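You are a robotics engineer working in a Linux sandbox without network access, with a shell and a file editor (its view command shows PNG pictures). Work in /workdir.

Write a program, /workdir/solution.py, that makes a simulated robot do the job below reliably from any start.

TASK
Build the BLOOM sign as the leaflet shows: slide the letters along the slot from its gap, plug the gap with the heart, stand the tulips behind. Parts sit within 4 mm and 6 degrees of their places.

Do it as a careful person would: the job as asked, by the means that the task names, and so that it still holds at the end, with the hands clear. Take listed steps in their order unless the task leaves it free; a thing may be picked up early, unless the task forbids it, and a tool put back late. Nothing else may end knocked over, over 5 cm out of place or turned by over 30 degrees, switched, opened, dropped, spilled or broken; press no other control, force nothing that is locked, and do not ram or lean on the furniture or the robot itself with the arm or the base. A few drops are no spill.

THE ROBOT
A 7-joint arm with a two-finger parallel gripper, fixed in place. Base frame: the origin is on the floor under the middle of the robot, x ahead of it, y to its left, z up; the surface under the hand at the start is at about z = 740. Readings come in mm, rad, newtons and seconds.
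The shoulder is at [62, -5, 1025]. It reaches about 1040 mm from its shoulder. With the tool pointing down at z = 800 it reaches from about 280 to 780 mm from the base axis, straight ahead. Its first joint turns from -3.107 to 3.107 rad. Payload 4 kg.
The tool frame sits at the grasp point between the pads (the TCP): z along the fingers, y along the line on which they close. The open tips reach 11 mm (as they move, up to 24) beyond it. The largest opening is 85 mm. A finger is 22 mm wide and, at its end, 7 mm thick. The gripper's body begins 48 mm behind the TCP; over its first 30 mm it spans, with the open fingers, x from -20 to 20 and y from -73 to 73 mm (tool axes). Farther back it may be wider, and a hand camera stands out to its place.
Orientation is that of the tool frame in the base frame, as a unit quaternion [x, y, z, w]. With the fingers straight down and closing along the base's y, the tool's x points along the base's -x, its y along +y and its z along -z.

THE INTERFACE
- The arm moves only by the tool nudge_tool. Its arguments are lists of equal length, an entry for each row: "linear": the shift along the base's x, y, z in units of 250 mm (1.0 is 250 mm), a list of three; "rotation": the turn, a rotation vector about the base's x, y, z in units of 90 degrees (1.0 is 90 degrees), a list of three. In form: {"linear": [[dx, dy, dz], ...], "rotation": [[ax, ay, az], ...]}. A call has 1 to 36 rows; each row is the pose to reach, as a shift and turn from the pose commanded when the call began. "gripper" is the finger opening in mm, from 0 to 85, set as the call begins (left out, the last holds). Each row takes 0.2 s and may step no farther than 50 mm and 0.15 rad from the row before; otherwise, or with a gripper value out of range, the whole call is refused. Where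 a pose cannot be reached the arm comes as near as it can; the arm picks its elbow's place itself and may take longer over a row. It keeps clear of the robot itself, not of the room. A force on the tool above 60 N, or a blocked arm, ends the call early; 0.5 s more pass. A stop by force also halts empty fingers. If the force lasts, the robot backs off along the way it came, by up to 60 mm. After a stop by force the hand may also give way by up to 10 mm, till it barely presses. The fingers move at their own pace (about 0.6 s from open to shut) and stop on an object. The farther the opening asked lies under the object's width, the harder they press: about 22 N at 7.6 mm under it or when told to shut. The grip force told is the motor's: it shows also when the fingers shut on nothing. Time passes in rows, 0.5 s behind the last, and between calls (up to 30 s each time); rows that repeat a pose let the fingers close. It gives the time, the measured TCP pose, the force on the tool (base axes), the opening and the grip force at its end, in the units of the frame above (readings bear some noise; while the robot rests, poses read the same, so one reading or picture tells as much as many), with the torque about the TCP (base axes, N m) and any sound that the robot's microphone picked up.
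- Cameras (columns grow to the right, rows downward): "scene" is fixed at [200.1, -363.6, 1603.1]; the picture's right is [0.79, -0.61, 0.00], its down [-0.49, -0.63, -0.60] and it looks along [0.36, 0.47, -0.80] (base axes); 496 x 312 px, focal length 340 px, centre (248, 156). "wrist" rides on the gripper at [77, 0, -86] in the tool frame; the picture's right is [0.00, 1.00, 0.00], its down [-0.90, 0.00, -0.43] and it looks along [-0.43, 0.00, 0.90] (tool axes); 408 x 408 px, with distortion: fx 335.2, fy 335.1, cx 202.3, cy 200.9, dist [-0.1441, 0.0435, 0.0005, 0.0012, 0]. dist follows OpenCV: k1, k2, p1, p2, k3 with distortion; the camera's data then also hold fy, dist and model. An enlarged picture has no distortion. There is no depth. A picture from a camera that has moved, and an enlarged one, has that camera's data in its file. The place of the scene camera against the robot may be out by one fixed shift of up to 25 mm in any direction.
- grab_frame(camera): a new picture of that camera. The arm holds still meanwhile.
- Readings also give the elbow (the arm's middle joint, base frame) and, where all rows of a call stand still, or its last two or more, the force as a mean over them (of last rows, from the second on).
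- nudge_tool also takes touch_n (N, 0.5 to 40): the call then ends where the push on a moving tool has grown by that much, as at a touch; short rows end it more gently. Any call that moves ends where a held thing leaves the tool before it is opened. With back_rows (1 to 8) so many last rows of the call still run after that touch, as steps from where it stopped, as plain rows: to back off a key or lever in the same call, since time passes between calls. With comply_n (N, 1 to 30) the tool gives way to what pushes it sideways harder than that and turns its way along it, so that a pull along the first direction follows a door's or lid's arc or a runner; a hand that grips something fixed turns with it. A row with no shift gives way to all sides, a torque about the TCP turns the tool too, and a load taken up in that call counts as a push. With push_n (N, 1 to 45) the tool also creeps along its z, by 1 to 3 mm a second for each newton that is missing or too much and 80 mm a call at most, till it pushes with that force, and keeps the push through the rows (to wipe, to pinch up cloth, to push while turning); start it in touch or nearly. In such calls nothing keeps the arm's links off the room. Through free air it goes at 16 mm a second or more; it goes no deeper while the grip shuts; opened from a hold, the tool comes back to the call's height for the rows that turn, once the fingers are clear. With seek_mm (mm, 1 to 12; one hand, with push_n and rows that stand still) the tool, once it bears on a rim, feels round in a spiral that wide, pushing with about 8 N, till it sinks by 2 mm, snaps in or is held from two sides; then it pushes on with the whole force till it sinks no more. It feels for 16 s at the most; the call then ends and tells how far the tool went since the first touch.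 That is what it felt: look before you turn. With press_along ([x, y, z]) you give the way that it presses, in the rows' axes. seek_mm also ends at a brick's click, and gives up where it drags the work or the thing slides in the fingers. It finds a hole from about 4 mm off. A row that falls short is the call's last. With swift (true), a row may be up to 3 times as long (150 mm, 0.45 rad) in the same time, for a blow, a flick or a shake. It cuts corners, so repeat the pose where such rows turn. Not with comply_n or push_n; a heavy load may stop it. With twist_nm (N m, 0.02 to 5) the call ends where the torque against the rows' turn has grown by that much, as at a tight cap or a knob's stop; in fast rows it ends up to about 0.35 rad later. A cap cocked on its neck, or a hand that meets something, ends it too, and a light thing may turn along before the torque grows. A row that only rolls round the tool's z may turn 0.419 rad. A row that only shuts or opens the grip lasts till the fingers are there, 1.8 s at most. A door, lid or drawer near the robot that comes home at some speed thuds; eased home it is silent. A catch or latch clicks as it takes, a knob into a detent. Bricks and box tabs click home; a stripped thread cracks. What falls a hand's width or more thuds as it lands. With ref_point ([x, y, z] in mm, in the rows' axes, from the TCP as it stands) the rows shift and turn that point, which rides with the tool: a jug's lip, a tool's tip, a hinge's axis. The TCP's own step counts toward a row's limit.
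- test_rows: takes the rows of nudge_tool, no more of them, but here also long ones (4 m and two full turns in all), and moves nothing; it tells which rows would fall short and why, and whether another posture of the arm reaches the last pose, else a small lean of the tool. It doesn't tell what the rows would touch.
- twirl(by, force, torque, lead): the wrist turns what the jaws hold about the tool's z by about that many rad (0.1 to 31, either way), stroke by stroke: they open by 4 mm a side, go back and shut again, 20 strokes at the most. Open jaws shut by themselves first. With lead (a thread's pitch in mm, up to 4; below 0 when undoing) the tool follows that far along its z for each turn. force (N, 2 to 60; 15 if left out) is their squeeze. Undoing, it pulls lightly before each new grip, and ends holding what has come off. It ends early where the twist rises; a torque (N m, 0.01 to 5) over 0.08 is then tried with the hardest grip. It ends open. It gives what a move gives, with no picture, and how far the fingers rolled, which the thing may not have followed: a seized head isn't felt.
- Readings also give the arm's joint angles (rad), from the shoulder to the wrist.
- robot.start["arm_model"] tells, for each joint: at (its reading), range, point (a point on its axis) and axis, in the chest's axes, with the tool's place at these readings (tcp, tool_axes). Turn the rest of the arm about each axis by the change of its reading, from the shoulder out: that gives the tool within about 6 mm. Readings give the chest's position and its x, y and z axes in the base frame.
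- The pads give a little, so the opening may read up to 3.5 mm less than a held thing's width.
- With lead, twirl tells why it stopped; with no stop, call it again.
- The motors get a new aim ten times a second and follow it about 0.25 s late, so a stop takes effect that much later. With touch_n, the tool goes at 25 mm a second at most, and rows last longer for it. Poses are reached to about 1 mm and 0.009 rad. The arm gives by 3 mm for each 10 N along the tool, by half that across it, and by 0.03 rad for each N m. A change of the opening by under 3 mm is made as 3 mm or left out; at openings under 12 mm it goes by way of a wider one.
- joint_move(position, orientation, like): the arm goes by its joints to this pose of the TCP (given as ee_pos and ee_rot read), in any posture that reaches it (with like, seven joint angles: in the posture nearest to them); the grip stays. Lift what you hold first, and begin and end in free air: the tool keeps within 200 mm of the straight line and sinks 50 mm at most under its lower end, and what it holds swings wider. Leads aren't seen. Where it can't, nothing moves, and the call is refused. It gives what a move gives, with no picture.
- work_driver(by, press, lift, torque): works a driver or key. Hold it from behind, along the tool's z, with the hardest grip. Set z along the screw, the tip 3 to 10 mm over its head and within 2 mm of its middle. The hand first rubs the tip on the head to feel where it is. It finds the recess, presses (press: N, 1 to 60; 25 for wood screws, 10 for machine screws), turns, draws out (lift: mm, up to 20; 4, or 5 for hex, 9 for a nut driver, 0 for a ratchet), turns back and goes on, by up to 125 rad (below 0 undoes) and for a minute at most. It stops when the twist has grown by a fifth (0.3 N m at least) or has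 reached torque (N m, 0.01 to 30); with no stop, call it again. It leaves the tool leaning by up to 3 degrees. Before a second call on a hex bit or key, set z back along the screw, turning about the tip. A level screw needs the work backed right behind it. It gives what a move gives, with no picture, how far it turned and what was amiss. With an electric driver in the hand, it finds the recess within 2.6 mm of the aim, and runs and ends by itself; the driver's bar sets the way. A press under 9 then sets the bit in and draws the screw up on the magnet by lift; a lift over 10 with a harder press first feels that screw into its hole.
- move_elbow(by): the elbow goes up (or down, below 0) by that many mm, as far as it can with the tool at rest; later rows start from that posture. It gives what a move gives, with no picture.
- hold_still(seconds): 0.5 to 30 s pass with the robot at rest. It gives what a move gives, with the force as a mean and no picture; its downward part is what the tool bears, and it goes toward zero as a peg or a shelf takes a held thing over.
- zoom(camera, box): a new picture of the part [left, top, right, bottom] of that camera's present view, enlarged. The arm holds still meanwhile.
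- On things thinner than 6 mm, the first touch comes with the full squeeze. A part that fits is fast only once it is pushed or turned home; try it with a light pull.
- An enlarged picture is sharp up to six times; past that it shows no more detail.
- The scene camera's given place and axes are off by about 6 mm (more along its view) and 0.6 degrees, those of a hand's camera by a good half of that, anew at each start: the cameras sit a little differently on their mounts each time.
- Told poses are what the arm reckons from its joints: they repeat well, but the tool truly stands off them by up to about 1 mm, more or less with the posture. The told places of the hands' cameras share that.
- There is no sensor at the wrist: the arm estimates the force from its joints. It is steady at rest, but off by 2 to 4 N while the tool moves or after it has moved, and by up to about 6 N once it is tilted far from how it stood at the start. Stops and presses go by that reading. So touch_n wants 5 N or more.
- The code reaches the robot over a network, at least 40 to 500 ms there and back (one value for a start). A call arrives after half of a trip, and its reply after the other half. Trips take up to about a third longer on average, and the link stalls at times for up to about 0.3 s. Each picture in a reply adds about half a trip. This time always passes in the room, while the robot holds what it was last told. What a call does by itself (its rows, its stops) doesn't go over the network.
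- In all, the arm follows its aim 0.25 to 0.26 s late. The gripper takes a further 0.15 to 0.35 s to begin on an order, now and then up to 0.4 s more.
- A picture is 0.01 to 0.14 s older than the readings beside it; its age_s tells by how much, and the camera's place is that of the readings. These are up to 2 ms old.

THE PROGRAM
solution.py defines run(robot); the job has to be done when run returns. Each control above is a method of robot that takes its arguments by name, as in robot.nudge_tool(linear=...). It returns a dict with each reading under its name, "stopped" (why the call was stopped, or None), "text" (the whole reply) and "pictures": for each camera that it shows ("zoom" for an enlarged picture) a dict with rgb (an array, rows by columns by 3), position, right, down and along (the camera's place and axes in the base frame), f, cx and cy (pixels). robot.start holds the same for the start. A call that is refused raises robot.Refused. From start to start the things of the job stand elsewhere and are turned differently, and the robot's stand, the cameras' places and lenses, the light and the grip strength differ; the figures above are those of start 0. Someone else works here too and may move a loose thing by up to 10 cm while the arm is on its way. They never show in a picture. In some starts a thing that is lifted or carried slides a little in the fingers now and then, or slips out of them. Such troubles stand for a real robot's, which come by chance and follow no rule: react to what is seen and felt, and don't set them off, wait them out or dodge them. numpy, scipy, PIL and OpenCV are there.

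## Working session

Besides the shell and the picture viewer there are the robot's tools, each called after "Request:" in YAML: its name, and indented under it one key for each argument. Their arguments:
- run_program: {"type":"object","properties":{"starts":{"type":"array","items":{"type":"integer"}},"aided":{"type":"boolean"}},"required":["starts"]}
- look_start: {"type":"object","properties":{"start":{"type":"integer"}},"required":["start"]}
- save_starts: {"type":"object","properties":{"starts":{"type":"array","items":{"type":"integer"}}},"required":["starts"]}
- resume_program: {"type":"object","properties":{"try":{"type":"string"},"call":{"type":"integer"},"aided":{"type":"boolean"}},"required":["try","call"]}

Start 0 reads:
time_s: 0.0
ee_pos: [400.7, 268.1, 1026.0]
ee_rot: [0.0, 1.0, 0.0, 0.0]
force: [0.0, 0.0, 0.0]
ft_torque: [0.0, 0.0, 0.0]
gripper_width: 85.3
grasp_force: 0.0
joint angles: [0.464, 0.335, -0.279, 1.531, 0.094, 1.288, 2.388]
elbow: [185.1, 55.8, 1422.9]
chest position: [-0.1, 0.0, 1024.8]
chest axes: [[1.0, -0.0002, 0.0], [0.0002, 1.0, 0.0], [0.0, 0.0, 1.0]]
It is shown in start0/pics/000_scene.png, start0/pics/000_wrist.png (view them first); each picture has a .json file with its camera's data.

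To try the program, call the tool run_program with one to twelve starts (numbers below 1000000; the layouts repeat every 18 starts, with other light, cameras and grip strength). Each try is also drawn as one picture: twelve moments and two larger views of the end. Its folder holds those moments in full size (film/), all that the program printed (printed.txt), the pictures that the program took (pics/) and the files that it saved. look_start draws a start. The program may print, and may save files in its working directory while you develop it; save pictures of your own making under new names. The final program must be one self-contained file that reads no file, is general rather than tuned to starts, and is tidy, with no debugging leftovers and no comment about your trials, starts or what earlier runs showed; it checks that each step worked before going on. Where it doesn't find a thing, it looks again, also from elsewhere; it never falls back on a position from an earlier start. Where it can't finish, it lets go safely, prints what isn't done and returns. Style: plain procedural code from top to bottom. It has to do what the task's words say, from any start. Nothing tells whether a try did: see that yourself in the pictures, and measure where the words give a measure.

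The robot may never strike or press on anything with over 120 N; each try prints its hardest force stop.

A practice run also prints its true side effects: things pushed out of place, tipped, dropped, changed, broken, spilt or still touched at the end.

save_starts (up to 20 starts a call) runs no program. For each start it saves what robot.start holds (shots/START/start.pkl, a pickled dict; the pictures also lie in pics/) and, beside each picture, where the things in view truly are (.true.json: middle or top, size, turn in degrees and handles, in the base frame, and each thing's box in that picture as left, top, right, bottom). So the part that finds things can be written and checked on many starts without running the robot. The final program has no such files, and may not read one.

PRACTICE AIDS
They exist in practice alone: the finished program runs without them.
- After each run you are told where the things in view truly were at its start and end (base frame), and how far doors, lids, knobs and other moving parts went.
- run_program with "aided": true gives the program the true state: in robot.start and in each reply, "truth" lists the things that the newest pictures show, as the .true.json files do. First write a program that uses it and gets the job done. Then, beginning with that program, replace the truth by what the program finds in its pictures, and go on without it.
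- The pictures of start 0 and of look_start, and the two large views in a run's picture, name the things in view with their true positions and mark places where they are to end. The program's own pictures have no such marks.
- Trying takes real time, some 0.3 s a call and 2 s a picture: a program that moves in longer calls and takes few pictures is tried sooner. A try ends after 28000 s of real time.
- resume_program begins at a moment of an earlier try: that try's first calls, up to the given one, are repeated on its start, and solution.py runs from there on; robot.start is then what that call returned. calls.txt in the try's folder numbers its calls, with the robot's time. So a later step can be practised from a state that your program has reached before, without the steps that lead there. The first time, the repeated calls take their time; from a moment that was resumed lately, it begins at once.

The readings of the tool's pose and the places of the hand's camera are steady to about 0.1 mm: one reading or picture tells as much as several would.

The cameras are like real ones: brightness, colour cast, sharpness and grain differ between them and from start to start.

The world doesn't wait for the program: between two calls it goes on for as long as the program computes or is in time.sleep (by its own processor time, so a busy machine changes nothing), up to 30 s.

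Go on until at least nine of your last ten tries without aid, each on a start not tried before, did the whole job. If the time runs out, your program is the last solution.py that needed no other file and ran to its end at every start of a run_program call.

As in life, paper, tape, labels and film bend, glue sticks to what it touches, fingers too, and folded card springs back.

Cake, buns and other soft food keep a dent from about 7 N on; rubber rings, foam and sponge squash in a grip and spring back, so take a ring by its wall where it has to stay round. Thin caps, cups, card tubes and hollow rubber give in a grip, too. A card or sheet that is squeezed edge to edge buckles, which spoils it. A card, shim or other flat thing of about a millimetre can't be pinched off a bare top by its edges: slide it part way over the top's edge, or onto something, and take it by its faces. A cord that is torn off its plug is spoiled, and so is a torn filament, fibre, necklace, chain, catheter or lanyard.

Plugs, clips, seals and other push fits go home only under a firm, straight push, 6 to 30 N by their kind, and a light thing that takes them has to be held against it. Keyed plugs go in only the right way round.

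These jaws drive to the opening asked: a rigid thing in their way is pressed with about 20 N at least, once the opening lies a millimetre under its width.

```bash
cd /workdir; ls -laR . | head -50; cat start0/pics/*.json
```

```text
.:
total 16
drwxr-xr-x  4 agent agent 4096 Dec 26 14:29 .
drwxr-xr-x 22 root  root  4096 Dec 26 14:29 ..
drwxr-xr-x  2 agent agent 4096 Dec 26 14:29 pics
drwxr-xr-x  3 agent agent 4096 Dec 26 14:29 start0

./pics:
total 8
drwxr-xr-x 2 agent agent 4096 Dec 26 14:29 .
drwxr-xr-x 4 agent agent 4096 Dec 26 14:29 ..

./start0:
total 12
drwxr-xr-x 3 agent agent 4096 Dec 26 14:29 .
drwxr-xr-x 4 agent agent 4096 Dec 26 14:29 ..
drwxr-xr-x 2 agent agent 4096 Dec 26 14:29 pics

./start0/pics:
total 432
drwxr-xr-x 2 agent agent   4096 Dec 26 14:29 .
drwxr-xr-x 3 agent agent   4096 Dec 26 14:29 ..
-rw-r--r-- 1 agent agent    196 Jan  1  1970 000_scene.json
-rw-r--r-- 1 agent agent 241546 Jan  1  1970 000_scene.png
-rw-r--r-- 1 agent agent    272 Jan  1  1970 000_wrist.json
-rw-r--r-- 1 agent agent 180638 Jan  1  1970 000_wrist.png
{"position": [200.1, -363.6, 1603.1], "right": [0.7918, -0.6108, 0.0], "down": [-0.4898, -0.6349, -0.5975], "along": [0.365, 0.4731, -0.8019], "f": 340.4, "cx": 248.0, "cy": 156.0, "age_s": 0.071}{"position": [324.6, 268.2, 1112.0], "right": [-0.0001, 1.0, 0.0007], "down": [0.9025, -0.0002, 0.4307], "along": [0.4307, 0.0008, -0.9025], "f": 335.2, "cx": 202.3, "cy": 200.9, "fy": 335.1, "dist": [-0.1441, 0.0435, 0.0005, 0.0012, 0], "model": "radial", "age_s": 0.041}
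```

View /workdir/start0/pics/000_scene.png

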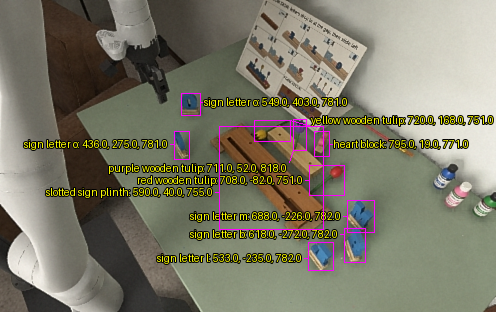

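View /workdir/start0/pics/000_wrist.png

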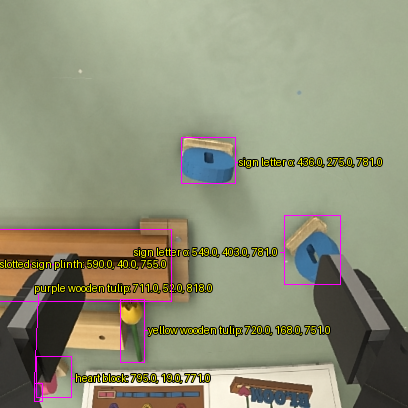

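Request:
save_starts:
  starts: [0,1,2,3,4,5,6,7,8,9,10,11,12,13,14,15,16,17]

```text
shots/0: start.pkl, pics/000_scene.true.json, pics/000_wrist.true.json
shots/1: start.pkl, pics/000_scene.true.json, pics/000_wrist.true.json
shots/2: start.pkl, pics/000_scene.true.json, pics/000_wrist.true.json
shots/3: start.pkl, pics/000_scene.true.json, pics/000_wrist.true.json
shots/4: start.pkl, pics/000_scene.true.json, pics/000_wrist.true.json
shots/5: start.pkl, pics/000_scene.true.json, pics/000_wrist.true.json
shots/6: start.pkl, pics/000_scene.true.json, pics/000_wrist.true.json
shots/7: start.pkl, pics/000_scene.true.json, pics/000_wrist.true.json
shots/8: start.pkl, pics/000_scene.true.json, pics/000_wrist.true.json
shots/9: start.pkl, pics/000_scene.true.json, pics/000_wrist.true.json
shots/10: start.pkl, pics/000_scene.true.json, pics/000_wrist.true.json
shots/11: start.pkl, pics/000_scene.true.json, pics/000_wrist.true.json
shots/12: start.pkl, pics/000_scene.true.json, pics/000_wrist.true.json
shots/13: start.pkl, pics/000_scene.true.json, pics/000_wrist.true.json
shots/14: start.pkl, pics/000_scene.true.json, pics/000_wrist.true.json
shots/15: start.pkl, pics/000_scene.true.json, pics/000_wrist.true.json
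shots/16: start.pkl, pics/000_scene.true.json, pics/000_wrist.true.json
shots/17: start.pkl, pics/000_scene.true.json, pics/000_wrist.true.json
```

Request:
look_start:
  start: 1

```text
time_s: 0.0
ee_pos: [249.4, -281.5, 1119.9]
ee_rot: [0.0, 1.0, 0.0, 0.0]
force: [0.0, 0.0, 0.0]
ft_torque: [0.0, 0.0, 0.0]
gripper_width: 85.1
grasp_force: 0.1
joint angles: [-0.935, 0.059, 0.051, 1.56, -0.003, 1.522, -2.155]
elbow: [71.2, -23.0, 1444.9]
chest position: [0.1, -0.0, 1024.8]
chest axes: [[1.0, 0.0, 0.0], [0.0, 1.0, 0.0], [0.0, 0.0, 1.0]]
pictures: runs/002_start1/pics/000_scene.png, runs/002_start1/pics/000_wrist.png
```

```bash
cd /workdir; cat shots/0/pics/000_scene.true.json; echo; cat shots/0/pics/000_wrist.true.json; echo; python3 -c "
import pickle
d=pickle.load(open('shots/0/start.pkl','rb'))
for k,v in d.items():
    if k=='pictures':
        for c,p in v.items(): print(c,{a:(b if a!='rgb' else b.shape) for a,b in p.items()})
    else: print(k,v)
"; nproc; free -g; python3 -V; pip list 2>/dev/null
```

```text
{"time_s": 0.0, "things": [{"name": "sign letter b", "centre": [618.0, -272.0, 782.0], "size": [56.0, 24.0, 84.0], "yaw": -118.0, "tilt": 0, "foot_top_z": [740.0, 824.0], "box": [344, 228, 365, 262]}, {"name": "sign letter l", "centre": [533.0, -235.0, 782.0], "size": [56.0, 24.0, 84.0], "yaw": 83.0, "tilt": 0, "foot_top_z": [740.0, 824.0], "box": [308, 242, 333, 270]}, {"name": "sign letter o", "centre": [549.0, 403.0, 781.0], "size": [56.0, 24.0, 83.0], "yaw": 142.0, "tilt": 0, "foot_top_z": [740.0, 823.0], "box": [181, 93, 200, 115]}, {"name": "sign letter o", "centre": [436.0, 275.0, 781.0], "size": [56.0, 24.0, 83.0], "yaw": -98.0, "tilt": 0, "foot_top_z": [740.0, 823.0], "box": [174, 131, 189, 159]}, {"name": "sign letter m", "centre": [688.0, -226.0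, 782.0], "size": [56.0, 24.0, 84.0], "yaw": -96.0, "tilt": 0, "foot_top_z": [740.0, 824.0], "box": [347, 200, 374, 232]}, {"name": "heart block", "centre": [795.0, 19.0, 771.0], "size": [62.0, 24.0, 62.0], "yaw": 23.0, "tilt": 0, "foot_top_z": [740.0, 801.0], "box": [314, 131, 329, 156]}, {"name": "red wooden tulip", "centre": [708.0, -82.0, 751.0], "size": [32.0, 32.0, 144.0], "yaw": 91.0, "tilt": 84, "foot_top_z": [727.0, 775.0], "box": [309, 165, 344, 195]}, {"name": "yellow wooden tulip", "centre": [720.0, 168.0, 751.0], "size": [32.0, 32.0, 144.0], "yaw": -90.0, "tilt": 84, "foot_top_z": [727.0, 775.0], "box": [254, 120, 290, 141]}, {"name": "purple wooden tulip", "centre": [711.0, 52.0, 818.0], "size": [32.0, 32.0, 144.0], "yaw": -90.0, "tilt": 2, "foot_top_z": [745.0, 891.0], "box": [293, 119, 306, 150]}, {"name": "slotted sign plinth", "centre": [590.0, 40.0, 755.0], "size": [372.0, 90.0, 30.0], "yaw": -90.0, "tilt": 0, "foot_top_z": [740.0, 770.0], "box": [219, 126, 323, 229]}]}
{"time_s": 0.0, "things": [{"name": "sign letter b", "centre": [618.0, -272.0, 782.0], "size": [56.0, 24.0, 84.0], "yaw": -118.0, "tilt": 0, "foot_top_z": [740.0, 824.0]}, {"name": "sign letter l", "centre": [533.0, -235.0, 782.0], "size": [56.0, 24.0, 84.0], "yaw": 83.0, "tilt": 0, "foot_top_z": [740.0, 824.0]}, {"name": "sign letter o", "centre": [549.0, 403.0, 781.0], "size": [56.0, 24.0, 83.0], "yaw": 142.0, "tilt": 0, "foot_top_z": [740.0, 823.0], "box": [284, 215, 340, 284]}, {"name": "sign letter o", "centre": [436.0, 275.0, 781.0], "size": [56.0, 24.0, 83.0], "yaw": -98.0, "tilt": 0, "foot_top_z": [740.0, 823.0], "box": [181, 137, 235, 183]}, {"name": "sign letter m", "centre": [688.0, -226.0, 782.0], "size": [56.0, 24.0, 84.0], "yaw": -96.0, "tilt": 0, "foot_top_z": [740.0, 824.0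]}, {"name": "heart block", "centre": [795.0, 19.0, 771.0], "size": [62.0, 24.0, 62.0], "yaw": 23.0, "tilt": 0, "foot_top_z": [740.0, 801.0], "box": [36, 356, 71, 397]}, {"name": "red wooden tulip", "centre": [708.0, -82.0, 751.0], "size": [32.0, 32.0, 144.0], "yaw": 91.0, "tilt": 84, "foot_top_z": [727.0, 775.0]}, {"name": "yellow wooden tulip", "centre": [720.0, 168.0, 751.0], "size": [32.0, 32.0, 144.0], "yaw": -90.0, "tilt": 84, "foot_top_z": [727.0, 775.0], "box": [120, 299, 144, 362]}, {"name": "purple wooden tulip", "centre": [711.0, 52.0, 818.0], "size": [32.0, 32.0, 144.0], "yaw": -90.0, "tilt": 2, "foot_top_z": [745.0, 891.0], "box": [34, 383, 42, 401]}, {"name": "slotted sign plinth", "centre": [590.0, 40.0, 755.0], "size": [372.0, 90.0, 30.0], "yaw": -90.0, "tilt": 0, "foot_top_z": [740.0, 770.0], "box": [-14, 229, 171, 301]}]}
stopped None
text time_s: 0.0
ee_pos: [400.7, 268.1, 1026.0]
ee_rot: [0.0, 1.0, 0.0, 0.0]
force: [0.0, 0.0, 0.0]
ft_torque: [0.0, 0.0, 0.0]
gripper_width: 85.3
grasp_force: 0.0
joint angles: [0.464, 0.335, -0.279, 1.531, 0.094, 1.288, 2.388]
elbow: [185.1, 55.8, 1422.9]
chest position: [-0.1, 0.0, 1024.8]
chest axes: [[1.0, -0.0002, 0.0], [0.0002, 1.0, 0.0], [0.0, 0.0, 1.0]]
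time_s 0.0
ee_pos [400.7, 268.1, 1026.0]
ee_rot [0.0, 1.0, 0.0, 0.0]
force [0.0, 0.0, 0.0]
ft_torque [0.0, 0.0, 0.0]
gripper_width 85.3
grasp_force 0.0
joint angles [0.464, 0.335, -0.279, 1.531, 0.094, 1.288, 2.388]
elbow [185.1, 55.8, 1422.9]
chest position [-0.1, 0.0, 1024.8]
chest axes [[1.0, -0.0002, 0.0], [0.0002, 1.0, 0.0], [0.0, 0.0, 1.0]]
scene {'position': array([ 200.1, -363.6, 1603.1]), 'right': array([ 0.7918, -0.6108,  0.    ]), 'down': array([-0.4898, -0.6349, -0.5975]), 'along': array([ 0.365 ,  0.4731, -0.8019]), 'f': 340.4, 'cx': 248.0, 'cy': 156.0, 'age_s': 0.071, 'rgb': (312, 496, 3)}
wrist {'position': array([ 324.6,  268.2, 1112. ]), 'right': array([-1.e-04,  1.e+00,  7.e-04]), 'down': array([ 9.025e-01, -2.000e-04,  4.307e-01]), 'along': array([ 4.307e-01,  8.000e-04, -9.025e-01]), 'f': 335.2, 'cx': 202.3, 'cy': 200.9, 'fy': 335.1, 'dist': array([-0.1441,  0.0435,  0.0005,  0.0012,  0.    ]), 'model': 'radial', 'age_s': 0.041, 'rgb': (408, 408, 3)}
arm_model {'at': [0.46426, 0.3358, -0.27873, 1.531, 0.09477, 1.28718, 2.38674], 'range': [[-3.05433, 3.05433], [-2.19911, 2.19911], [-3.05433, 3.05433], [0.03491, 2.53073], [-3.05433, 3.05433], [-2.04204, 2.04204], [-3.05433, 3.05433]], 'point': [[60.0, 0.0, -128.4], [62.4, -4.8, 0.0], [127.3, 20.5, 198.6], [185.0, 56.3, 397.8], [326.6, 198.2, 340.2], [400.6, 268.0, 310.7], [400.6, 268.2, 143.2]], 'axis': [[0.0, 0.0, 1.0], [-0.4478, 0.8941, 0.0], [-0.2947, -0.1476, -0.9441], [-0.6628, 0.7433, 0.0907], [-0.6996, -0.6578, 0.2791], [-0.6851, 0.7285, -0.0001], [-0.0006, -0.0005, 1.0]], 'slides': [False, False, False, False, False, False, False], 'tcp': [400.7, 268.3, 1.2], 'tool_axes': [[-1.0, 0.0001, -0.0006], [0.0001, 1.0, 0.0005], [0.0006, 0.0005, -1.0]]}
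2
               total        used        free      shared  buff/cache   available
Mem:               3           0           3           0           0           3
Swap:              0           0           0
Python 3.13.15
```

View /workdir/runs/002_start1/pics/000_scene.png

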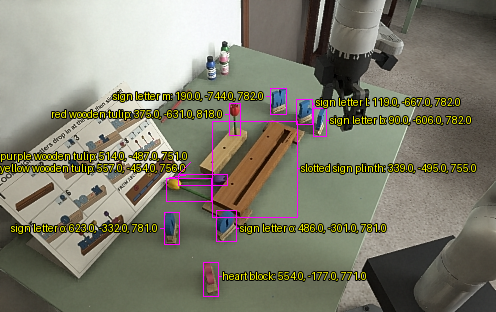

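```bash
cd /workdir; mkdir -p v; cat > mont.py <<'E'
import pickle,cv2,numpy as np,json
for g in range(3):
    ims=[]
    for s in range(g*6,g*6+6):
        d=pickle.load(open(f'shots/{s}/start.pkl','rb'))
        im=d['pictures']['scene']['rgb'][:,:,::-1].copy()
        im=cv2.resize(im,(868,546),interpolation=cv2.INTER_CUBIC)
        cv2.putText(im,str(s),(5,25),0,1,(0,0,255),2)
        ims.append(im)
    cv2.imwrite(f'v/m{g}.png',np.vstack([np.hstack(ims[i:i+2]) for i in range(0,6,2)]))
for s in range(18):
    d=pickle.load(open(f'shots/{s}/start.pkl','rb'))
    p=d['pictures']['scene']
    print('==',s,d['ee_pos'],d['ee_rot'],p['position'],p['f'],p['rgb'].shape,d['pictures']['wrist']['f'],d['pictures']['wrist']['rgb'].shape)
    T=json.load(open(f'shots/{s}/pics/000_scene.true.json'))['things']
    P=[t for t in T if 'plinth' in t['name']][0]
    a=np.radians(P['yaw']);R=np.array([[np.cos(a),np.sin(a)],[-np.sin(a),np.cos(a)]])
    print('  plinth',P['centre'],P['yaw'],P['size'], 'r',np.hypot(*P['centre'][:2]).round(), 'az',np.degrees(np.arctan2(P['centre'][1],P['centre'][0])).round())
    o=[]
    for t in T:
        if t is P: continue
        q=R@(np.array(t['centre'][:2])-P['centre'][:2])
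        o.append('%s(%d,%d,%d|%d,%d r%d)'%(t['name'].replace('sign letter ','').replace(' wooden tulip','').replace(' block',''),q[0],q[1],t['centre'][2]-P['foot_top_z'][0],(t['yaw']-P['yaw']+180)%360-180,t['tilt'],np.hypot(*t['centre'][:2])))
    print('  ',' '.join(o))
E
python3 mont.py
```

```text
== 0 [400.7, 268.1, 1026.0] [0.0, 1.0, 0.0, 0.0] [ 200.1 -363.6 1603.1] 340.4 (312, 496, 3) 335.2 (408, 408, 3)
  plinth [590.0, 40.0, 755.0] -90.0 [372.0, 90.0, 30.0] r 591.0 az 4.0
   b(312,27,42|-28,0 r675) l(275,-57,42|173,0 r582) o(-363,-40,41|-128,0 r681) o(-235,-153,41|-8,0 r515) m(266,97,42|-6,0 r724) heart(21,205,31|113,0 r795) red(122,117,11|-179,84 r712) yellow(-127,130,11|0,84 r739) purple(-11,121,78|0,2 r712)
== 1 [249.4, -281.5, 1119.9] [0.0, 1.0, 0.0, 0.0] [ 573.8  218.4 1595.8] 364.7 (312, 496, 3) 335.2 (408, 408, 3)
  plinth [339.0, -495.0, 755.0] -135.0 [372.0, 90.0, 30.0] r 600.0 az -56.0
   b(254,-97,42|7,0 r612) l(277,-33,42|-26,0 r677) o(-316,85,41|29,0 r705) o(-241,-33,41|169,0 r571) m(281,70,42|-29,0 r767) heart(-376,-72,31|-135,0 r581) red(70,121,78|0,2 r734) yellow(-183,125,16|-177,90 r718) purple(-129,118,11|30,84 r708)
== 2 [368.5, -327.5, 1020.5] [0.0, 1.0, 0.0, 0.0] [ 215.   713.6 1397.2] 363.3 (312, 496, 3) 335.2 (408, 408, 3)Traceback (most recent call last):
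  File "/workdir/mont.py", line 16, in <module>
    P=[t for t in T if 'plinth' in t['name']][0]
      ~~~~~~~~~~~~~~~~~~~~~~~~~~~~~~~~~~~~~~~^^^
IndexError: list index out of range
```

View /workdir/v/m0.png

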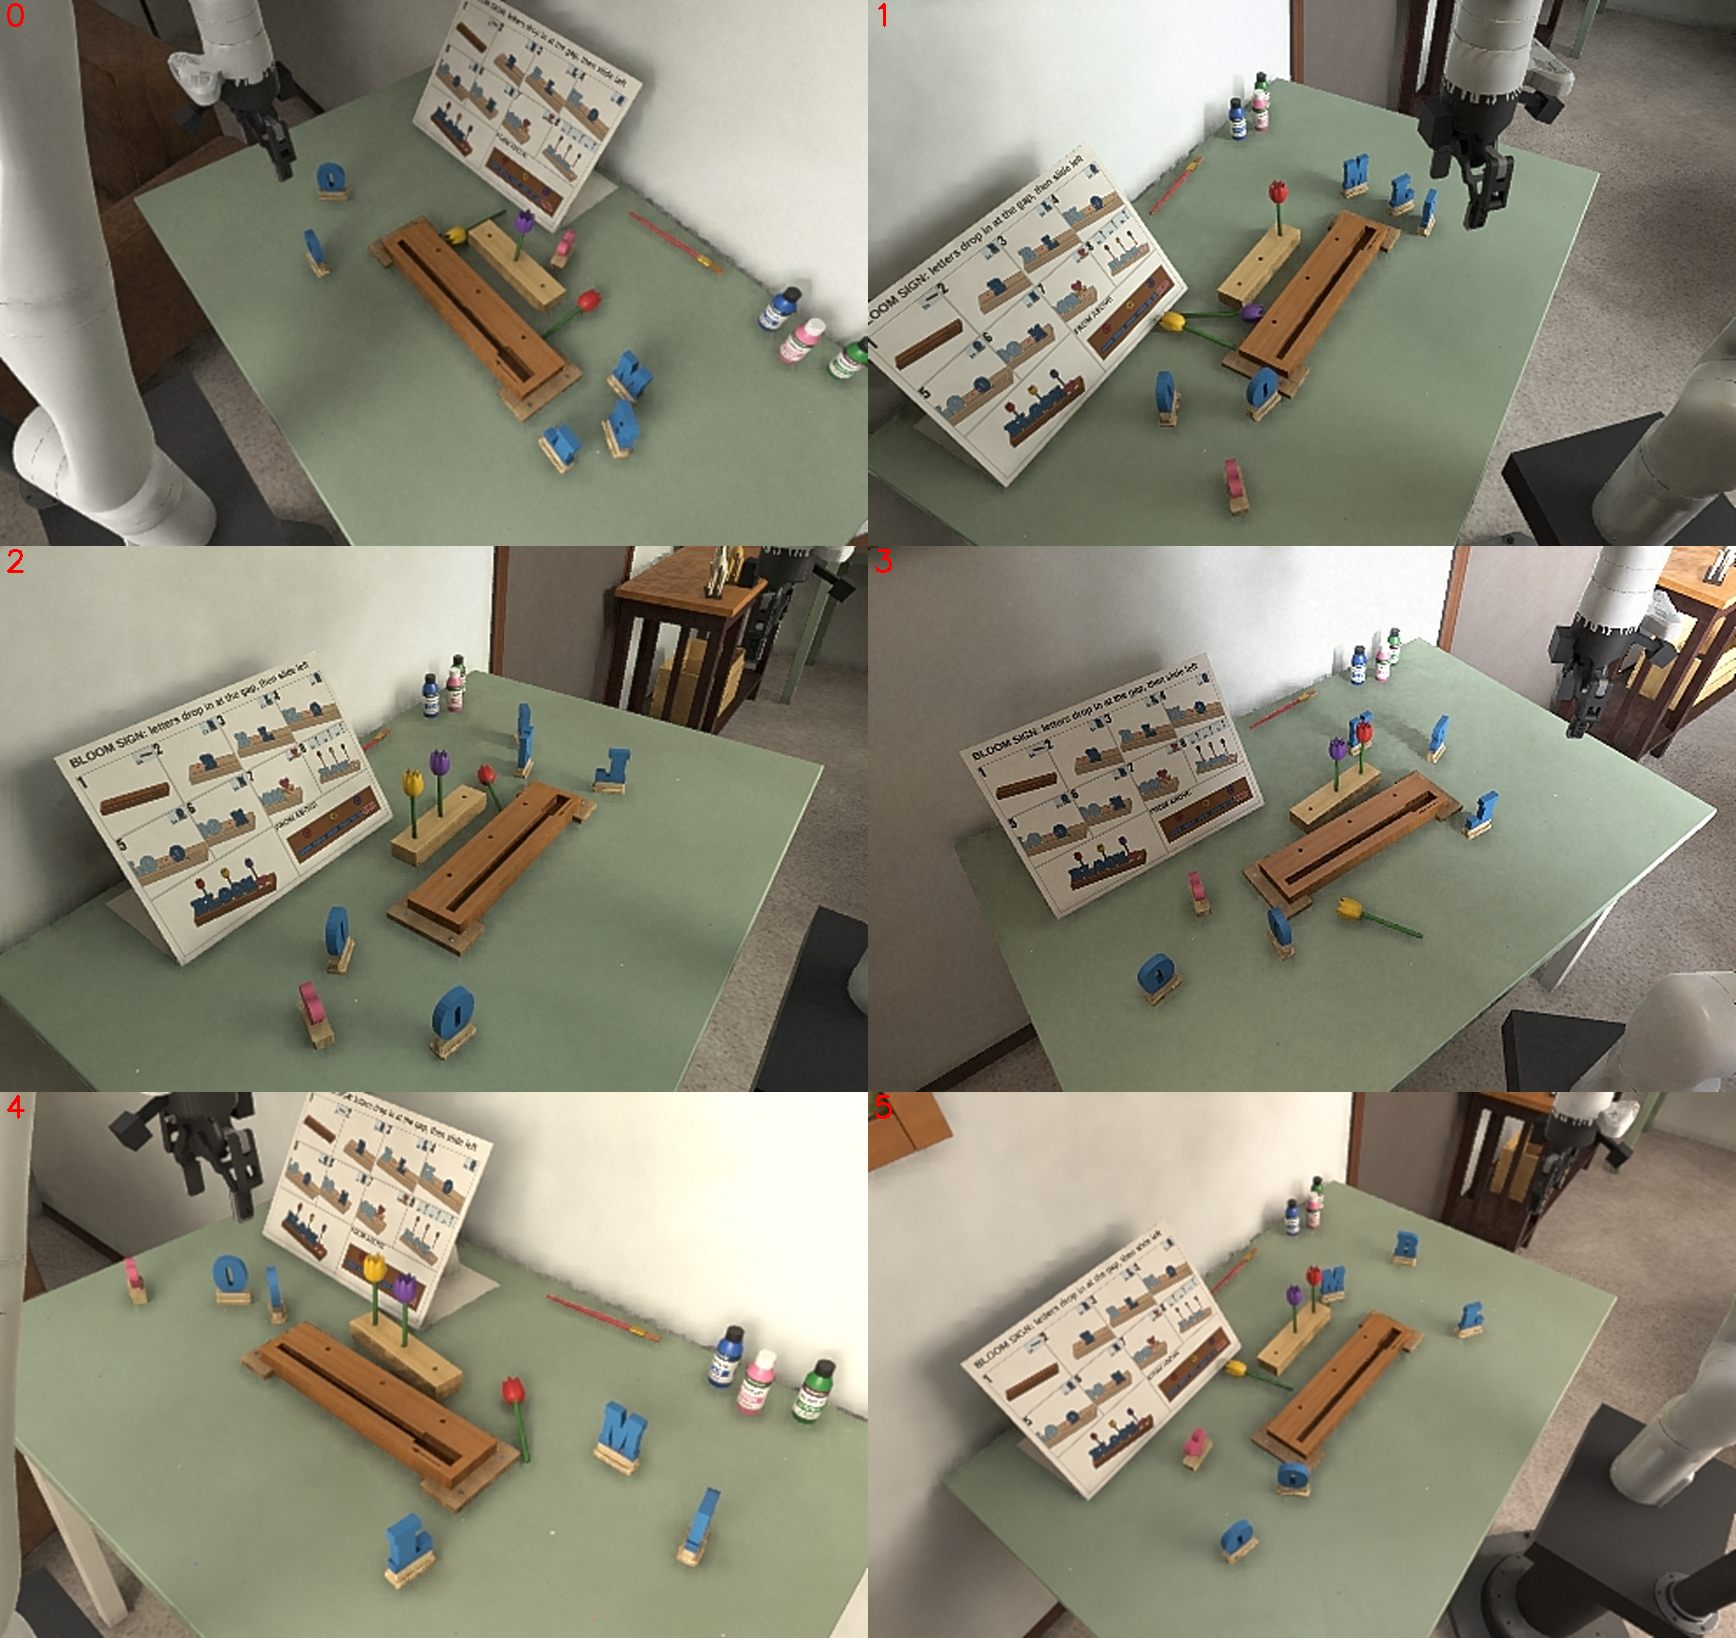

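```bash
cd /workdir; cat shots/2/pics/000_scene.true.json; echo; cat shots/2/pics/000_wrist.true.json; sed -i "s/T=json.load(open(f'shots\/{s}\/pics\/000_scene.true.json'))\['things'\]/T=list({(t['name'],tuple(t['centre'])):t for c in ('scene','wrist') for t in json.load(open(f'shots\/{s}\/pics\/000_{c}.true.json'))['things']}.values())\n    if not [t for t in T if 'plinth' in t['name']]: print(T); continue/" mont.py; python3 mont.py
```

```text
{"time_s": 0.0, "things": [{"name": "sign letter b", "centre": [748.0, -298.0, 782.0], "size": [56.0, 24.0, 84.0], "yaw": -50.0, "tilt": 0, "foot_top_z": [740.0, 824.0], "box": [294, 90, 303, 116]}, {"name": "sign letter l", "centre": [533.0, -237.0, 782.0], "size": [56.0, 24.0, 84.0], "yaw": 26.0, "tilt": 0, "foot_top_z": [740.0, 824.0], "box": [338, 115, 360, 142]}, {"name": "sign letter o", "centre": [655.0, 344.0, 781.0], "size": [56.0, 24.0, 83.0], "yaw": 118.0, "tilt": 0, "foot_top_z": [740.0, 823.0], "box": [186, 206, 202, 245]}, {"name": "sign letter o", "centre": [463.0, 360.0, 781.0], "size": [56.0, 24.0, 83.0], "yaw": -101.0, "tilt": 0, "foot_top_z": [740.0, 823.0], "box": [245, 251, 272, 294]}, {"name": "sign letter m", "centre": [691.0, -205.0, 782.0], "size": [56.0, 24.0, 84.0], "yaw": 105.0, "tilt": 0, "foot_top_z": [740.0, 824.0], "box": [294, 103, 305, 133]}, {"name": "heart block", "centre": [605.0, 440.0, 771.0], "size": [62.0, 24.0, 62.0], "yaw": -26.0, "tilt": 0, "foot_top_z": [740.0, 801.0], "box": [170, 249, 191, 288]}, {"name": "red wooden tulip", "centre": [690.0, -94.0, 751.0], "size": [32.0, 32.0, 144.0], "yaw": 48.0, "tilt": 84, "foot_top_z": [727.0, 775.0], "box": [273, 125, 287, 153]}, {"name": "yellow wooden tulip", "centre": [712.0, 109.0, 818.0], "size": [32.0, 32.0, 144.0], "yaw": -90.0, "tilt":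 2, "foot_top_z": [745.0, 891.0], "box": [229, 127, 242, 168]}, {"name": "purple wooden tulip", "centre": [712.0, 39.0, 818.0], "size": [32.0, 32.0, 144.0], "yaw": -90.0, "tilt": 2, "foot_top_z": [745.0, 891.0], "box": [245, 116, 257, 155]}]}
{"time_s": 0.0, "things": [{"name": "sign letter b", "centre": [748.0, -298.0, 782.0], "size": [56.0, 24.0, 84.0], "yaw": -50.0, "tilt": 0, "foot_top_z": [740.0, 824.0], "box": [204, 346, 242, 409]}, {"name": "sign letter l", "centre": [533.0, -237.0, 782.0], "size": [56.0, 24.0, 84.0], "yaw": 26.0, "tilt": 0, "foot_top_z": [740.0, 824.0], "box": [256, 226, 296, 296]}, {"name": "sign letter o", "centre": [655.0, 344.0, 781.0], "size": [56.0, 24.0, 83.0], "yaw": 118.0, "tilt": 0, "foot_top_z": [740.0, 823.0]}, {"name": "sign letter o", "centre": [463.0, 360.0, 781.0], "size": [56.0, 24.0, 83.0], "yaw": -101.0, "tilt": 0, "foot_top_z": [740.0, 823.0]}, {"name": "sign letter m", "centre": [691.0, -205.0, 782.0], "size": [56.0, 24.0, 84.0], "yaw": 105.0, "tilt": 0, "foot_top_z": [740.0, 824.0], "box": [262, 323, 315, 385]}, {"name": "heart block", "centre": [605.0, 440.0, 771.0], "size": [62.0, 24.0, 62.0], "yaw": -26.0, "tilt": 0, "foot_top_z": [740.0, 801.0]}, {"name": "red wooden tulip", "centre": [690.0, -94.0, 751.0], "size": [32.0, 32.0, 144.0], "yaw": 48.0, "tilt": 84, "foot_top_z": [727.0, 775.0], "box": [314, 341, 342, 368]}, {"name": "yellow wooden tulip", "centre": [712.0, 109.0, 818.0], "size": [32.0, 32.0, 144.0], "yaw": -90.0, "tilt": 2, "foot_top_z": [745.0, 891.0]}, {"name": "purple wooden tulip", "centre": [712.0, 39.0, 818.0], "size": [32.0, 32.0, 144.0], "yaw": -90.0, "tilt": 2, "foot_top_z": [745.0, 891.0]}]}== 0 [400.7, 268.1, 1026.0] [0.0, 1.0, 0.0, 0.0] [ 200.1 -363.6 1603.1] 340.4 (312, 496, 3) 335.2 (408, 408, 3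)
  plinth [590.0, 40.0, 755.0] -90.0 [372.0, 90.0, 30.0] r 591.0 az 4.0
   b(312,27,42|-28,0 r675) l(275,-57,42|173,0 r582) o(-363,-40,41|-128,0 r681) o(-235,-153,41|-8,0 r515) m(266,97,42|-6,0 r724) heart(21,205,31|113,0 r795) red(122,117,11|-179,84 r712) yellow(-127,130,11|0,84 r739) purple(-11,121,78|0,2 r712)
== 1 [249.4, -281.5, 1119.9] [0.0, 1.0, 0.0, 0.0] [ 573.8  218.4 1595.8] 364.7 (312, 496, 3) 335.2 (408, 408, 3)
  plinth [339.0, -495.0, 755.0] -135.0 [372.0, 90.0, 30.0] r 600.0 az -56.0
   b(254,-97,42|7,0 r612) l(277,-33,42|-26,0 r677) o(-316,85,41|29,0 r705) o(-241,-33,41|169,0 r571) m(281,70,42|-29,0 r767) heart(-376,-72,31|-135,0 r581) red(70,121,78|0,2 r734) yellow(-183,125,16|-177,90 r718) purple(-129,118,11|30,84 r708)
== 2 [368.5, -327.5, 1020.5] [0.0, 1.0, 0.0, 0.0] [ 215.   713.6 1397.2] 363.3 (312, 496, 3) 335.2 (408, 408, 3)
[{'name': 'sign letter b', 'centre': [748.0, -298.0, 782.0], 'size': [56.0, 24.0, 84.0], 'yaw': -50.0, 'tilt': 0, 'foot_top_z': [740.0, 824.0], 'box': [204, 346, 242, 409]}, {'name': 'sign letter l', 'centre': [533.0, -237.0, 782.0], 'size': [56.0, 24.0, 84.0], 'yaw': 26.0, 'tilt': 0, 'foot_top_z': [740.0, 824.0], 'box': [256, 226, 296, 296]}, {'name': 'sign letter o', 'centre': [655.0, 344.0, 781.0], 'size': [56.0, 24.0, 83.0], 'yaw': 118.0, 'tilt': 0, 'foot_top_z': [740.0, 823.0]}, {'name': 'sign letter o', 'centre': [463.0, 360.0, 781.0], 'size': [56.0, 24.0, 83.0], 'yaw': -101.0, 'tilt': 0, 'foot_top_z': [740.0, 823.0]}, {'name': 'sign letter m', 'centre': [691.0, -205.0, 782.0], 'size': [56.0, 24.0, 84.0], 'yaw': 105.0, 'tilt': 0, 'foot_top_z': [740.0, 824.0], 'box': [262, 323, 315, 385]}, {'name': 'heart block', 'centre': [605.0, 440.0, 771.0], 'size': [62.0, 24.0, 62.0], 'yaw': -26.0, 'tilt': 0, 'foot_top_z': [740.0, 801.0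]}, {'name': 'red wooden tulip', 'centre': [690.0, -94.0, 751.0], 'size': [32.0, 32.0, 144.0], 'yaw': 48.0, 'tilt': 84, 'foot_top_z': [727.0, 775.0], 'box': [314, 341, 342, 368]}, {'name': 'yellow wooden tulip', 'centre': [712.0, 109.0, 818.0], 'size': [32.0, 32.0, 144.0], 'yaw': -90.0, 'tilt': 2, 'foot_top_z': [745.0, 891.0]}, {'name': 'purple wooden tulip', 'centre': [712.0, 39.0, 818.0], 'size': [32.0, 32.0, 144.0], 'yaw': -90.0, 'tilt': 2, 'foot_top_z': [745.0, 891.0]}]
== 3 [126.2, -442.3, 1045.9] [0.001, 1.0, 0.0, 0.0] [ 404.   280.7 1559.6] 331.5 (312, 496, 3) 335.2 (408, 408, 3)
  plinth [410.0, -424.0, 755.0] -135.0 [372.0, 90.0, 30.0] r 590.0 az -46.0
   b(285,83,42|-159,0 r735) l(191,-113,42|176,0 r516) o(-424,-48,41|10,0 r681) o(-238,-91,41|83,0 r548) m(169,195,42|4,0 r805) heart(-299,55,31|-106,0 r707) red(102,112,78|7,2 r711) yellow(-89,-158,11|-152,84 r438) purple(33,103,78|7,2 r695) drying(31,101,15|7,0 r692)
== 4 [482.2, 254.2, 1057.4] [0.001, 1.0, 0.001, 0.0] [  73.7 -431.5 1459.9] 428.6 (312, 496, 3) 335.2 (408, 408, 3)
  plinth [590.0, 140.0, 755.0] -90.0 [372.0, 90.0, 30.0] r 606.0 az 13.0
   b(441,87,42|100,0 r741) l(224,-155,42|82,0 r443) o(-350,29,41|-137,0 r789) o(-270,54,41|-33,0 r763) m(303,144,42|-2,0 r752) heart(-481,-68,31|155,0 r810) red(171,111,11|-133,84 r702) yellow(-105,115,78|-7,2 r746) purple(-34,107,78|-7,2 r718) drying(-35,105,15|-7,0 r716)
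== 5 [421.1, -189.9, 1071.4] [0.0, 1.0, 0.0, 0.0] [ 277.5  714.1 1614.9] 308.2 (312, 496, 3) 335.2 (408, 408, 3)
[{'name': 'sign letter b', 'centre': [686.0, -264.0, 782.0], 'size': [56.0, 24.0, 84.0], 'yaw': -159.0, 'tilt': 0, 'foot_top_z': [740.0, 824.0], 'box': [138, 268, 171, 336]}, {'name': 'sign letter l', 'centre': [457.0, -143.0, 782.0], 'size': [56.0, 24.0, 84.0], 'yaw': -123.0, 'tilt': 0, 'foot_top_z': [740.0, 824.0], 'box': [217, 122, 272, 179]}, {'name': 'sign letter o', 'centre': [536.0, 515.0, 781.0], 'size': [56.0, 24.0, 83.0], 'yaw': 78.0, 'tilt': 0, 'foot_top_z': [740.0, 823.0]}, {'name': 'sign letter o', 'centre': [531.0, 381.0, 781.0], 'size': [56.0, 24.0, 83.0], 'yaw': -148.0, 'tilt': 0, 'foot_top_z': [740.0, 823.0]}, {'name': 'sign letter m', 'centre': [754.0, -52.0, 782.0], 'size': [56.0, 24.0, 84.0], 'yaw': -125.0, 'tilt': 0, 'foot_top_z': [740.0, 824.0], 'box': [268, 303, 314, 364]}, {'name': 'heart block', 'centre': [708.0, 432.0, 771.0], 'size': [62.0, 24.0, 62.0], 'yaw': -78.0, 'tilt': 0, 'foot_top_z': [740.0, 801.0]}, {'name': 'red wooden tulip', 'centre': [744.0, 33.0, 818.0], 'size': [32.0, 32.0, 144.0], 'yaw': -87.0, 'tilt': 2, 'foot_top_z': [745.0, 891.0], 'box': [357, 382, 366, 392]}, {'name': 'yellow wooden tulip', 'centre': [731.0, 232.0, 751.0], 'size': [32.0, 32.0, 144.0], 'yaw': 106.0, 'tilt': 84, 'foot_top_z': [727.0, 775.0]}, {'name': 'purple wooden tulip', 'centre': [741.0, 103.0, 818.0], 'size': [32.0, 32.0, 144.0], 'yaw': -87.0, 'tilt': 2, 'foot_top_z': [745.0, 891.0]}]
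== 6 [431.7, -330.1, 1067.1] [-0.001, 1.0, -0.001, 0.0] [-577.5 -833.3 1609.4] 428.6 (312, 496, 3) 335.2 (408, 408, 3)
  plinth [340.0, -495.0, 755.0] -135.0 [372.0, 90.0, 30.0] r 601.0 az -56.0
   b(199,-110,42|-167,0 r570) l(289,-74,42|-19,0 r652) o(-391,110,41|-39,0 r755) o(-254,-69,41|11,0 r540) m(297,103,42|165,0 r805) heart(-184,126,31|-27,0 r720) red(190,142,11|-32,84 r791) yellow(-57,108,78|-4,2 r701) purple(12,103,78|-4,2 r704) drying(10,102,15|-4,0 r703) sign leaflet(-233,281,133|4,0 r880)
== 7 [480.8, -99.2, 1106.0] [-0.001, 1.0, 0.0, 0.001] [ 240.4  608.  1486.3] 344.1 (312, 496, 3) 335.2 (408, 408, 3)
  plinth [590.0, 40.0, 755.0] -90.0 [372.0, 90.0, 30.0] r 591.0 az 4.0
   b(353,74,42|-57,0 r734) l(172,-117,42|171,0 r491) o(-383,30,41|0,0 r750) o(-317,-79,41|50,0 r622) m(320,139,42|-177,0 r781) heart(15,-82,31|177,0 r508) red(199,193,11|51,84 r798) yellow(-23,129,11|173,84 r721) purple(87,148,78|11,2 r739) drying(86,146,15|11,0 r737)
== 8 [462.4, -83.3, 1064.7] [0.001, 1.0, 0.0, 0.0] [ 379.   753.9 1616.3] 344.7 (312, 496, 3) 335.2 (408, 408, 3)
  plinth [590.0, 40.0, 755.0] -90.0 [372.0, 90.0, 30.0] r 591.0 az 4.0
   b(390,42,42|59,0 r723) l(258,-83,42|23,0 r551) o(-327,-81,41|51,0 r626) o(-216,-108,41|166,0 r544) m(312,70,42|27,0 r714) heart(-389,18,31|68,0 r744) red(170,133,11|-34,84 r734) yellow(-47,104,78|6,2 r699) purple(21,111,78|6,2 r701) drying(21,109,15|6,0 r699)
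== 9 [459.7, 14.6, 1039.9] [0.001, 1.0, 0.002, 0.0] [   23.  -1086.1  1577.8] 428.6 (312, 496, 3) 335.2 (408, 408, 3)
  plinth [590.0, -60.0, 755.0] -90.0 [372.0, 90.0, 30.0] r 593.0 az -6.0
   b(407,-100,42|-141,0 r676) l(240,-86,42|-115,0 r586) o(-303,-106,41|-47,0 r540) o(-328,0,41|-143,0 r648) m(236,135,42|19,0 r784) heart(-281,82,31|-63,0 r707) red(140,119,16|-167,90 r737) yellow(-123,121,11|21,84 r713) purple(1,122,78|0,2 r714) drying(0,120,15|0,0 r712)
== 10 [278.1, -367.0, 1061.8] [0.0, 1.0, -0.001, 0.001] [-168.   817.6 1564.9] 428.6 (312, 496, 3) 335.2 (408, 408, 3)
[{'name': 'sign letter b', 'centre': [592.0, -489.0, 782.0], 'size': [56.0, 24.0, 84.0], 'yaw': 17.0, 'tilt': 0, 'foot_top_z': [740.0, 824.0], 'box': [103, 297, 141, 360]}, {'name': 'sign letter l', 'centre': [461.0, -224.0, 782.0], 'size': [56.0, 24.0, 84.0], 'yaw': 103.0, 'tilt': 0, 'foot_top_z': [740.0, 824.0], 'box': [282, 234, 329, 289]}, {'name': 'sign letter o', 'centre': [696.0, 213.0, 781.0], 'size': [56.0, 24.0, 83.0], 'yaw': -15.0, 'tilt': 0, 'foot_top_z': [740.0, 823.0]}, {'name': 'sign letter o', 'centre': [558.0, 171.0, 781.0], 'size': [56.0, 24.0, 83.0], 'yaw': 163.0, 'tilt': 0, 'foot_top_z': [740.0, 823.0]}, {'name': 'sign letter m', 'centre': [702.0, -328.0, 782.0], 'size': [56.0, 24.0, 84.0], 'yaw': -124.0, 'tilt': 0, 'foot_top_z': [740.0, 824.0], 'box': [208, 348, 243, 408]}, {'name': 'heart block', 'centre': [379.0, 110.0, 771.0], 'size': [62.0, 24.0, 62.0], 'yaw': 78.0, 'tilt': 0, 'foot_top_z': [740.0, 801.0]}, {'name': 'red wooden tulip', 'centre': [698.0, -172.0, 818.0], 'size': [32.0, 32.0, 144.0], 'yaw': -92.0, 'tilt': 2, 'foot_top_z': [745.0, 891.0], 'box': [311, 365, 342, 415]}, {'name': 'yellow wooden tulip', 'centre': [703.0, -32.0, 818.0], 'size': [32.0, 32.0, 144.0], 'yaw':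 -92.0, 'tilt': 2, 'foot_top_z': [745.0, 891.0]}, {'name': 'purple wooden tulip', 'centre': [701.0, -102.0, 818.0], 'size': [32.0, 32.0, 144.0], 'yaw': -92.0, 'tilt': 2, 'foot_top_z': [745.0, 891.0], 'box': [361, 391, 372, 408]}]
== 11 [360.1, -285.9, 1078.5] [0.0, 1.0, 0.0, 0.0] [-330.7 -476.7 1559.4] 329.6 (312, 496, 3) 335.2 (408, 408, 3)
  plinth [375.0, -460.0, 755.0] -135.0 [372.0, 90.0, 30.0] r 593.0 az -51.0
   b(365,-92,42|-26,0 r654) l(284,-62,42|-27,0 r630) o(-446,8,41|37,0 r712) o(-384,-80,41|12,0 r604) m(301,20,42|-34,0 r710) heart(41,-85,31|27,0 r515) red(70,121,78|0,2 r723) yellow(-112,116,11|178,84 r709) purple(1,121,78|0,2 r714) drying(0,119,15|0,0 r712)
== 12 [506.1, 65.5, 1026.7] [-0.001, 1.0, -0.001, 0.0] [  68.7 -947.1 1887.3] 406.4 (312, 496, 3) 335.2 (408, 408, 3)
  plinth [590.0, -110.0, 755.0] -90.0 [372.0, 90.0, 30.0] r 600.0 az -11.0
   b(500,-78,42|100,0 r796) l(297,-35,42|1,0 r688) o(-363,41,41|-80,0 r679) o(-286,-100,41|156,0 r519) m(257,75,42|71,0 r760) heart(-270,35,31|64,0 r645) red(157,163,11|-49,84 r798) yellow(-73,132,78|11,2 r722) purple(-4,145,78|11,2 r742) drying(-5,143,15|11,0 r740) sign leaflet(-341,263,133|4,0 r883)
== 13 [439.5, -79.5, 1075.9] [0.0, 1.0, 0.0, 0.0] [ 103.8  503.  1559.7] 404.7 (312, 496, 3) 335.2 (408, 408, 3)
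  plinth [590.0, 40.0, 755.0] -90.0 [372.0, 90.0, 30.0] r 591.0 az 4.0
   b(350,51,42|174,0 r712) l(310,-84,42|22,0 r573) o(-325,14,41|10,0 r705) o(-186,-124,41|-32,0 r517) m(255,71,42|-145,0 r696) heart(-365,89,31|-159,0 r790) red(142,103,11|115,84 r701) yellow(-95,90,78|7,2 r693) purple(-24,99,78|7,2 r692) drying(-25,97,15|7,0 r690)
== 14 [429.6, -175.7, 1105.3] [0.0, 1.0, 0.0, 0.0] [  96.5  437.3 1602.7] 369.5 (312, 496, 3) 335.2 (408, 408, 3)
  plinth [590.0, -60.0, 755.0] -90.0 [372.0, 90.0, 30.0] r 593.0 az -6.0
   b(408,89,42|174,0 r825) l(320,13,42|167,0 r713) o(-361,-24,41|-161,0 r640) o(-141,-164,41|8,0 r433) m(284,72,42|-12,0 r746) heart(-372,65,31|126,0 r725) red(44,141,11|49,84 r738) yellow(-155,175,78|-15,2 r770) purple(-87,157,78|-15,2 r747)
== 15 [339.7, -309.8, 1033.7] [0.0, 1.0, 0.0, 0.0] [ 176.4  668.3 1923.7] 428.6 (312, 496, 3) 335.2 (408, 408, 3)
[{'name': 'sign letter b', 'centre': [550.0, -457.0, 782.0], 'size': [56.0, 24.0, 84.0], 'yaw': -137.0, 'tilt': 0, 'foot_top_z': [740.0, 824.0], 'box': [88, 251, 123, 323]}, {'name': 'sign letter l', 'centre': [570.0, -363.0, 782.0], 'size': [56.0, 24.0, 84.0], 'yaw': -55.0, 'tilt': 0, 'foot_top_z': [740.0, 824.0], 'box': [147, 266, 188, 329]}, {'name': 'sign letter o', 'centre': [630.0, 246.0, 781.0], 'size': [56.0, 24.0, 83.0], 'yaw': -110.0, 'tilt': 0, 'foot_top_z': [740.0, 823.0]}, {'name': 'sign letter o', 'centre': [489.0, 165.0, 781.0], 'size': [56.0, 24.0, 83.0], 'yaw': 39.0, 'tilt': 0, 'foot_top_z': [740.0, 823.0]}, {'name': 'sign letter m', 'centre': [707.0, -373.0, 782.0], 'size': [56.0, 24.0, 84.0], 'yaw': 140.0, 'tilt': 0, 'foot_top_z': [740.0, 824.0], 'box': [145, 332, 183, 399]}, {'name': 'heart block', 'centre': [725.0, 102.0, 771.0], 'size': [62.0, 24.0, 62.0], 'yaw': 174.0, 'tilt': 0, 'foot_top_z':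 [740.0, 802.0]}, {'name': 'red wooden tulip', 'centre': [700.0, -191.0, 751.0], 'size': [32.0, 32.0, 144.0], 'yaw': 63.0, 'tilt': 84, 'foot_top_z': [727.0, 775.0], 'box': [251, 326, 297, 382]}, {'name': 'yellow wooden tulip', 'centre': [672.0, 35.0, 751.0], 'size': [32.0, 32.0, 144.0], 'yaw': -17.0, 'tilt': 84, 'foot_top_z': [722.0, 780.0], 'box': [409, 327, 416, 332]}, {'name': 'purple wooden tulip', 'centre': [712.0, -61.0, 818.0], 'size': [32.0, 32.0, 144.0], 'yaw': -90.0, 'tilt': 2, 'foot_top_z': [745.0, 891.0]}]
== 16 [441.7, -188.0, 1053.4] [0.0, 1.0, 0.0, 0.0] [ 335.1  851.6 1591.3] 378.2 (312, 496, 3) 335.2 (408, 408, 3)
[{'name': 'sign letter b', 'centre': [466.0, -266.0, 782.0], 'size': [56.0, 24.0, 84.0], 'yaw': -100.0, 'tilt': 0, 'foot_top_z': [740.0, 824.0], 'box': [101, 118, 161, 165]}, {'name': 'sign letter l', 'centre': [473.0, -65.0, 782.0], 'size': [56.0, 24.0, 84.0], 'yaw': -120.0, 'tilt': 0, 'foot_top_z': [740.0, 824.0], 'box': [280, 120, 351, 179]}, {'name': 'sign letter o', 'centre': [495.0, 480.0, 781.0], 'size': [56.0, 24.0, 83.0], 'yaw': 92.0, 'tilt': 0, 'foot_top_z': [740.0, 823.0]}, {'name': 'sign letter o', 'centre': [550.0, 377.0, 781.0], 'size': [56.0, 24.0, 83.0], 'yaw': 29.0, 'tilt': 0, 'foot_top_z': [740.0, 823.0]}, {'name': 'sign letter m', 'centre': [782.0, -121.0, 782.0], 'size': [56.0, 24.0, 84.0], 'yaw': -104.0, 'tilt': 0, 'foot_top_z': [740.0, 824.0], 'box': [226, 319, 270, 376]}, {'name': 'heart block', 'centre': [657.0, 415.0, 771.0], 'size': [62.0, 24.0, 62.0], 'yaw': 75.0, 'tilt': 0, 'foot_top_z': [740.0, 801.0]}, {'name': 'red wooden tulip', 'centre': [703.0, 3.0, 751.0], 'size': [32.0, 32.0, 144.0], 'yaw': -135.0, 'tilt': 84, 'foot_top_z': [727.0, 775.0], 'box': [291, 261, 377, 316]}, {'name': 'yellow wooden tulip', 'centre':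 [697.0, 258.0, 751.0], 'size': [32.0, 32.0, 144.0], 'yaw': 124.0, 'tilt': 84, 'foot_top_z': [727.0, 775.0]}, {'name': 'purple wooden tulip', 'centre': [712.0, 139.0, 818.0], 'size': [32.0, 32.0, 144.0], 'yaw': -90.0, 'tilt': 2, 'foot_top_z': [745.0, 891.0]}]
== 17 [468.6, -127.3, 1081.8] [-0.001, 1.0, 0.0, -0.001] [-173.8 -624.  1712. ] 264.0 (312, 496, 3) 335.2 (408, 408, 3)
  plinth [410.0, -424.0, 755.0] -135.0 [372.0, 90.0, 30.0] r 590.0 az -46.0
   b(410,-94,42|-25,0 r650) l(297,-84,42|29,0 r591) o(-492,-38,41|-162,0 r732) o(-331,-92,41|2,0 r592) m(299,58,42|11,0 r718) heart(-301,78,31|112,0 r729) red(67,128,78|2,2 r722) yellow(-72,124,78|2,2 r716) purple(-2,126,78|2,2 r716)
```

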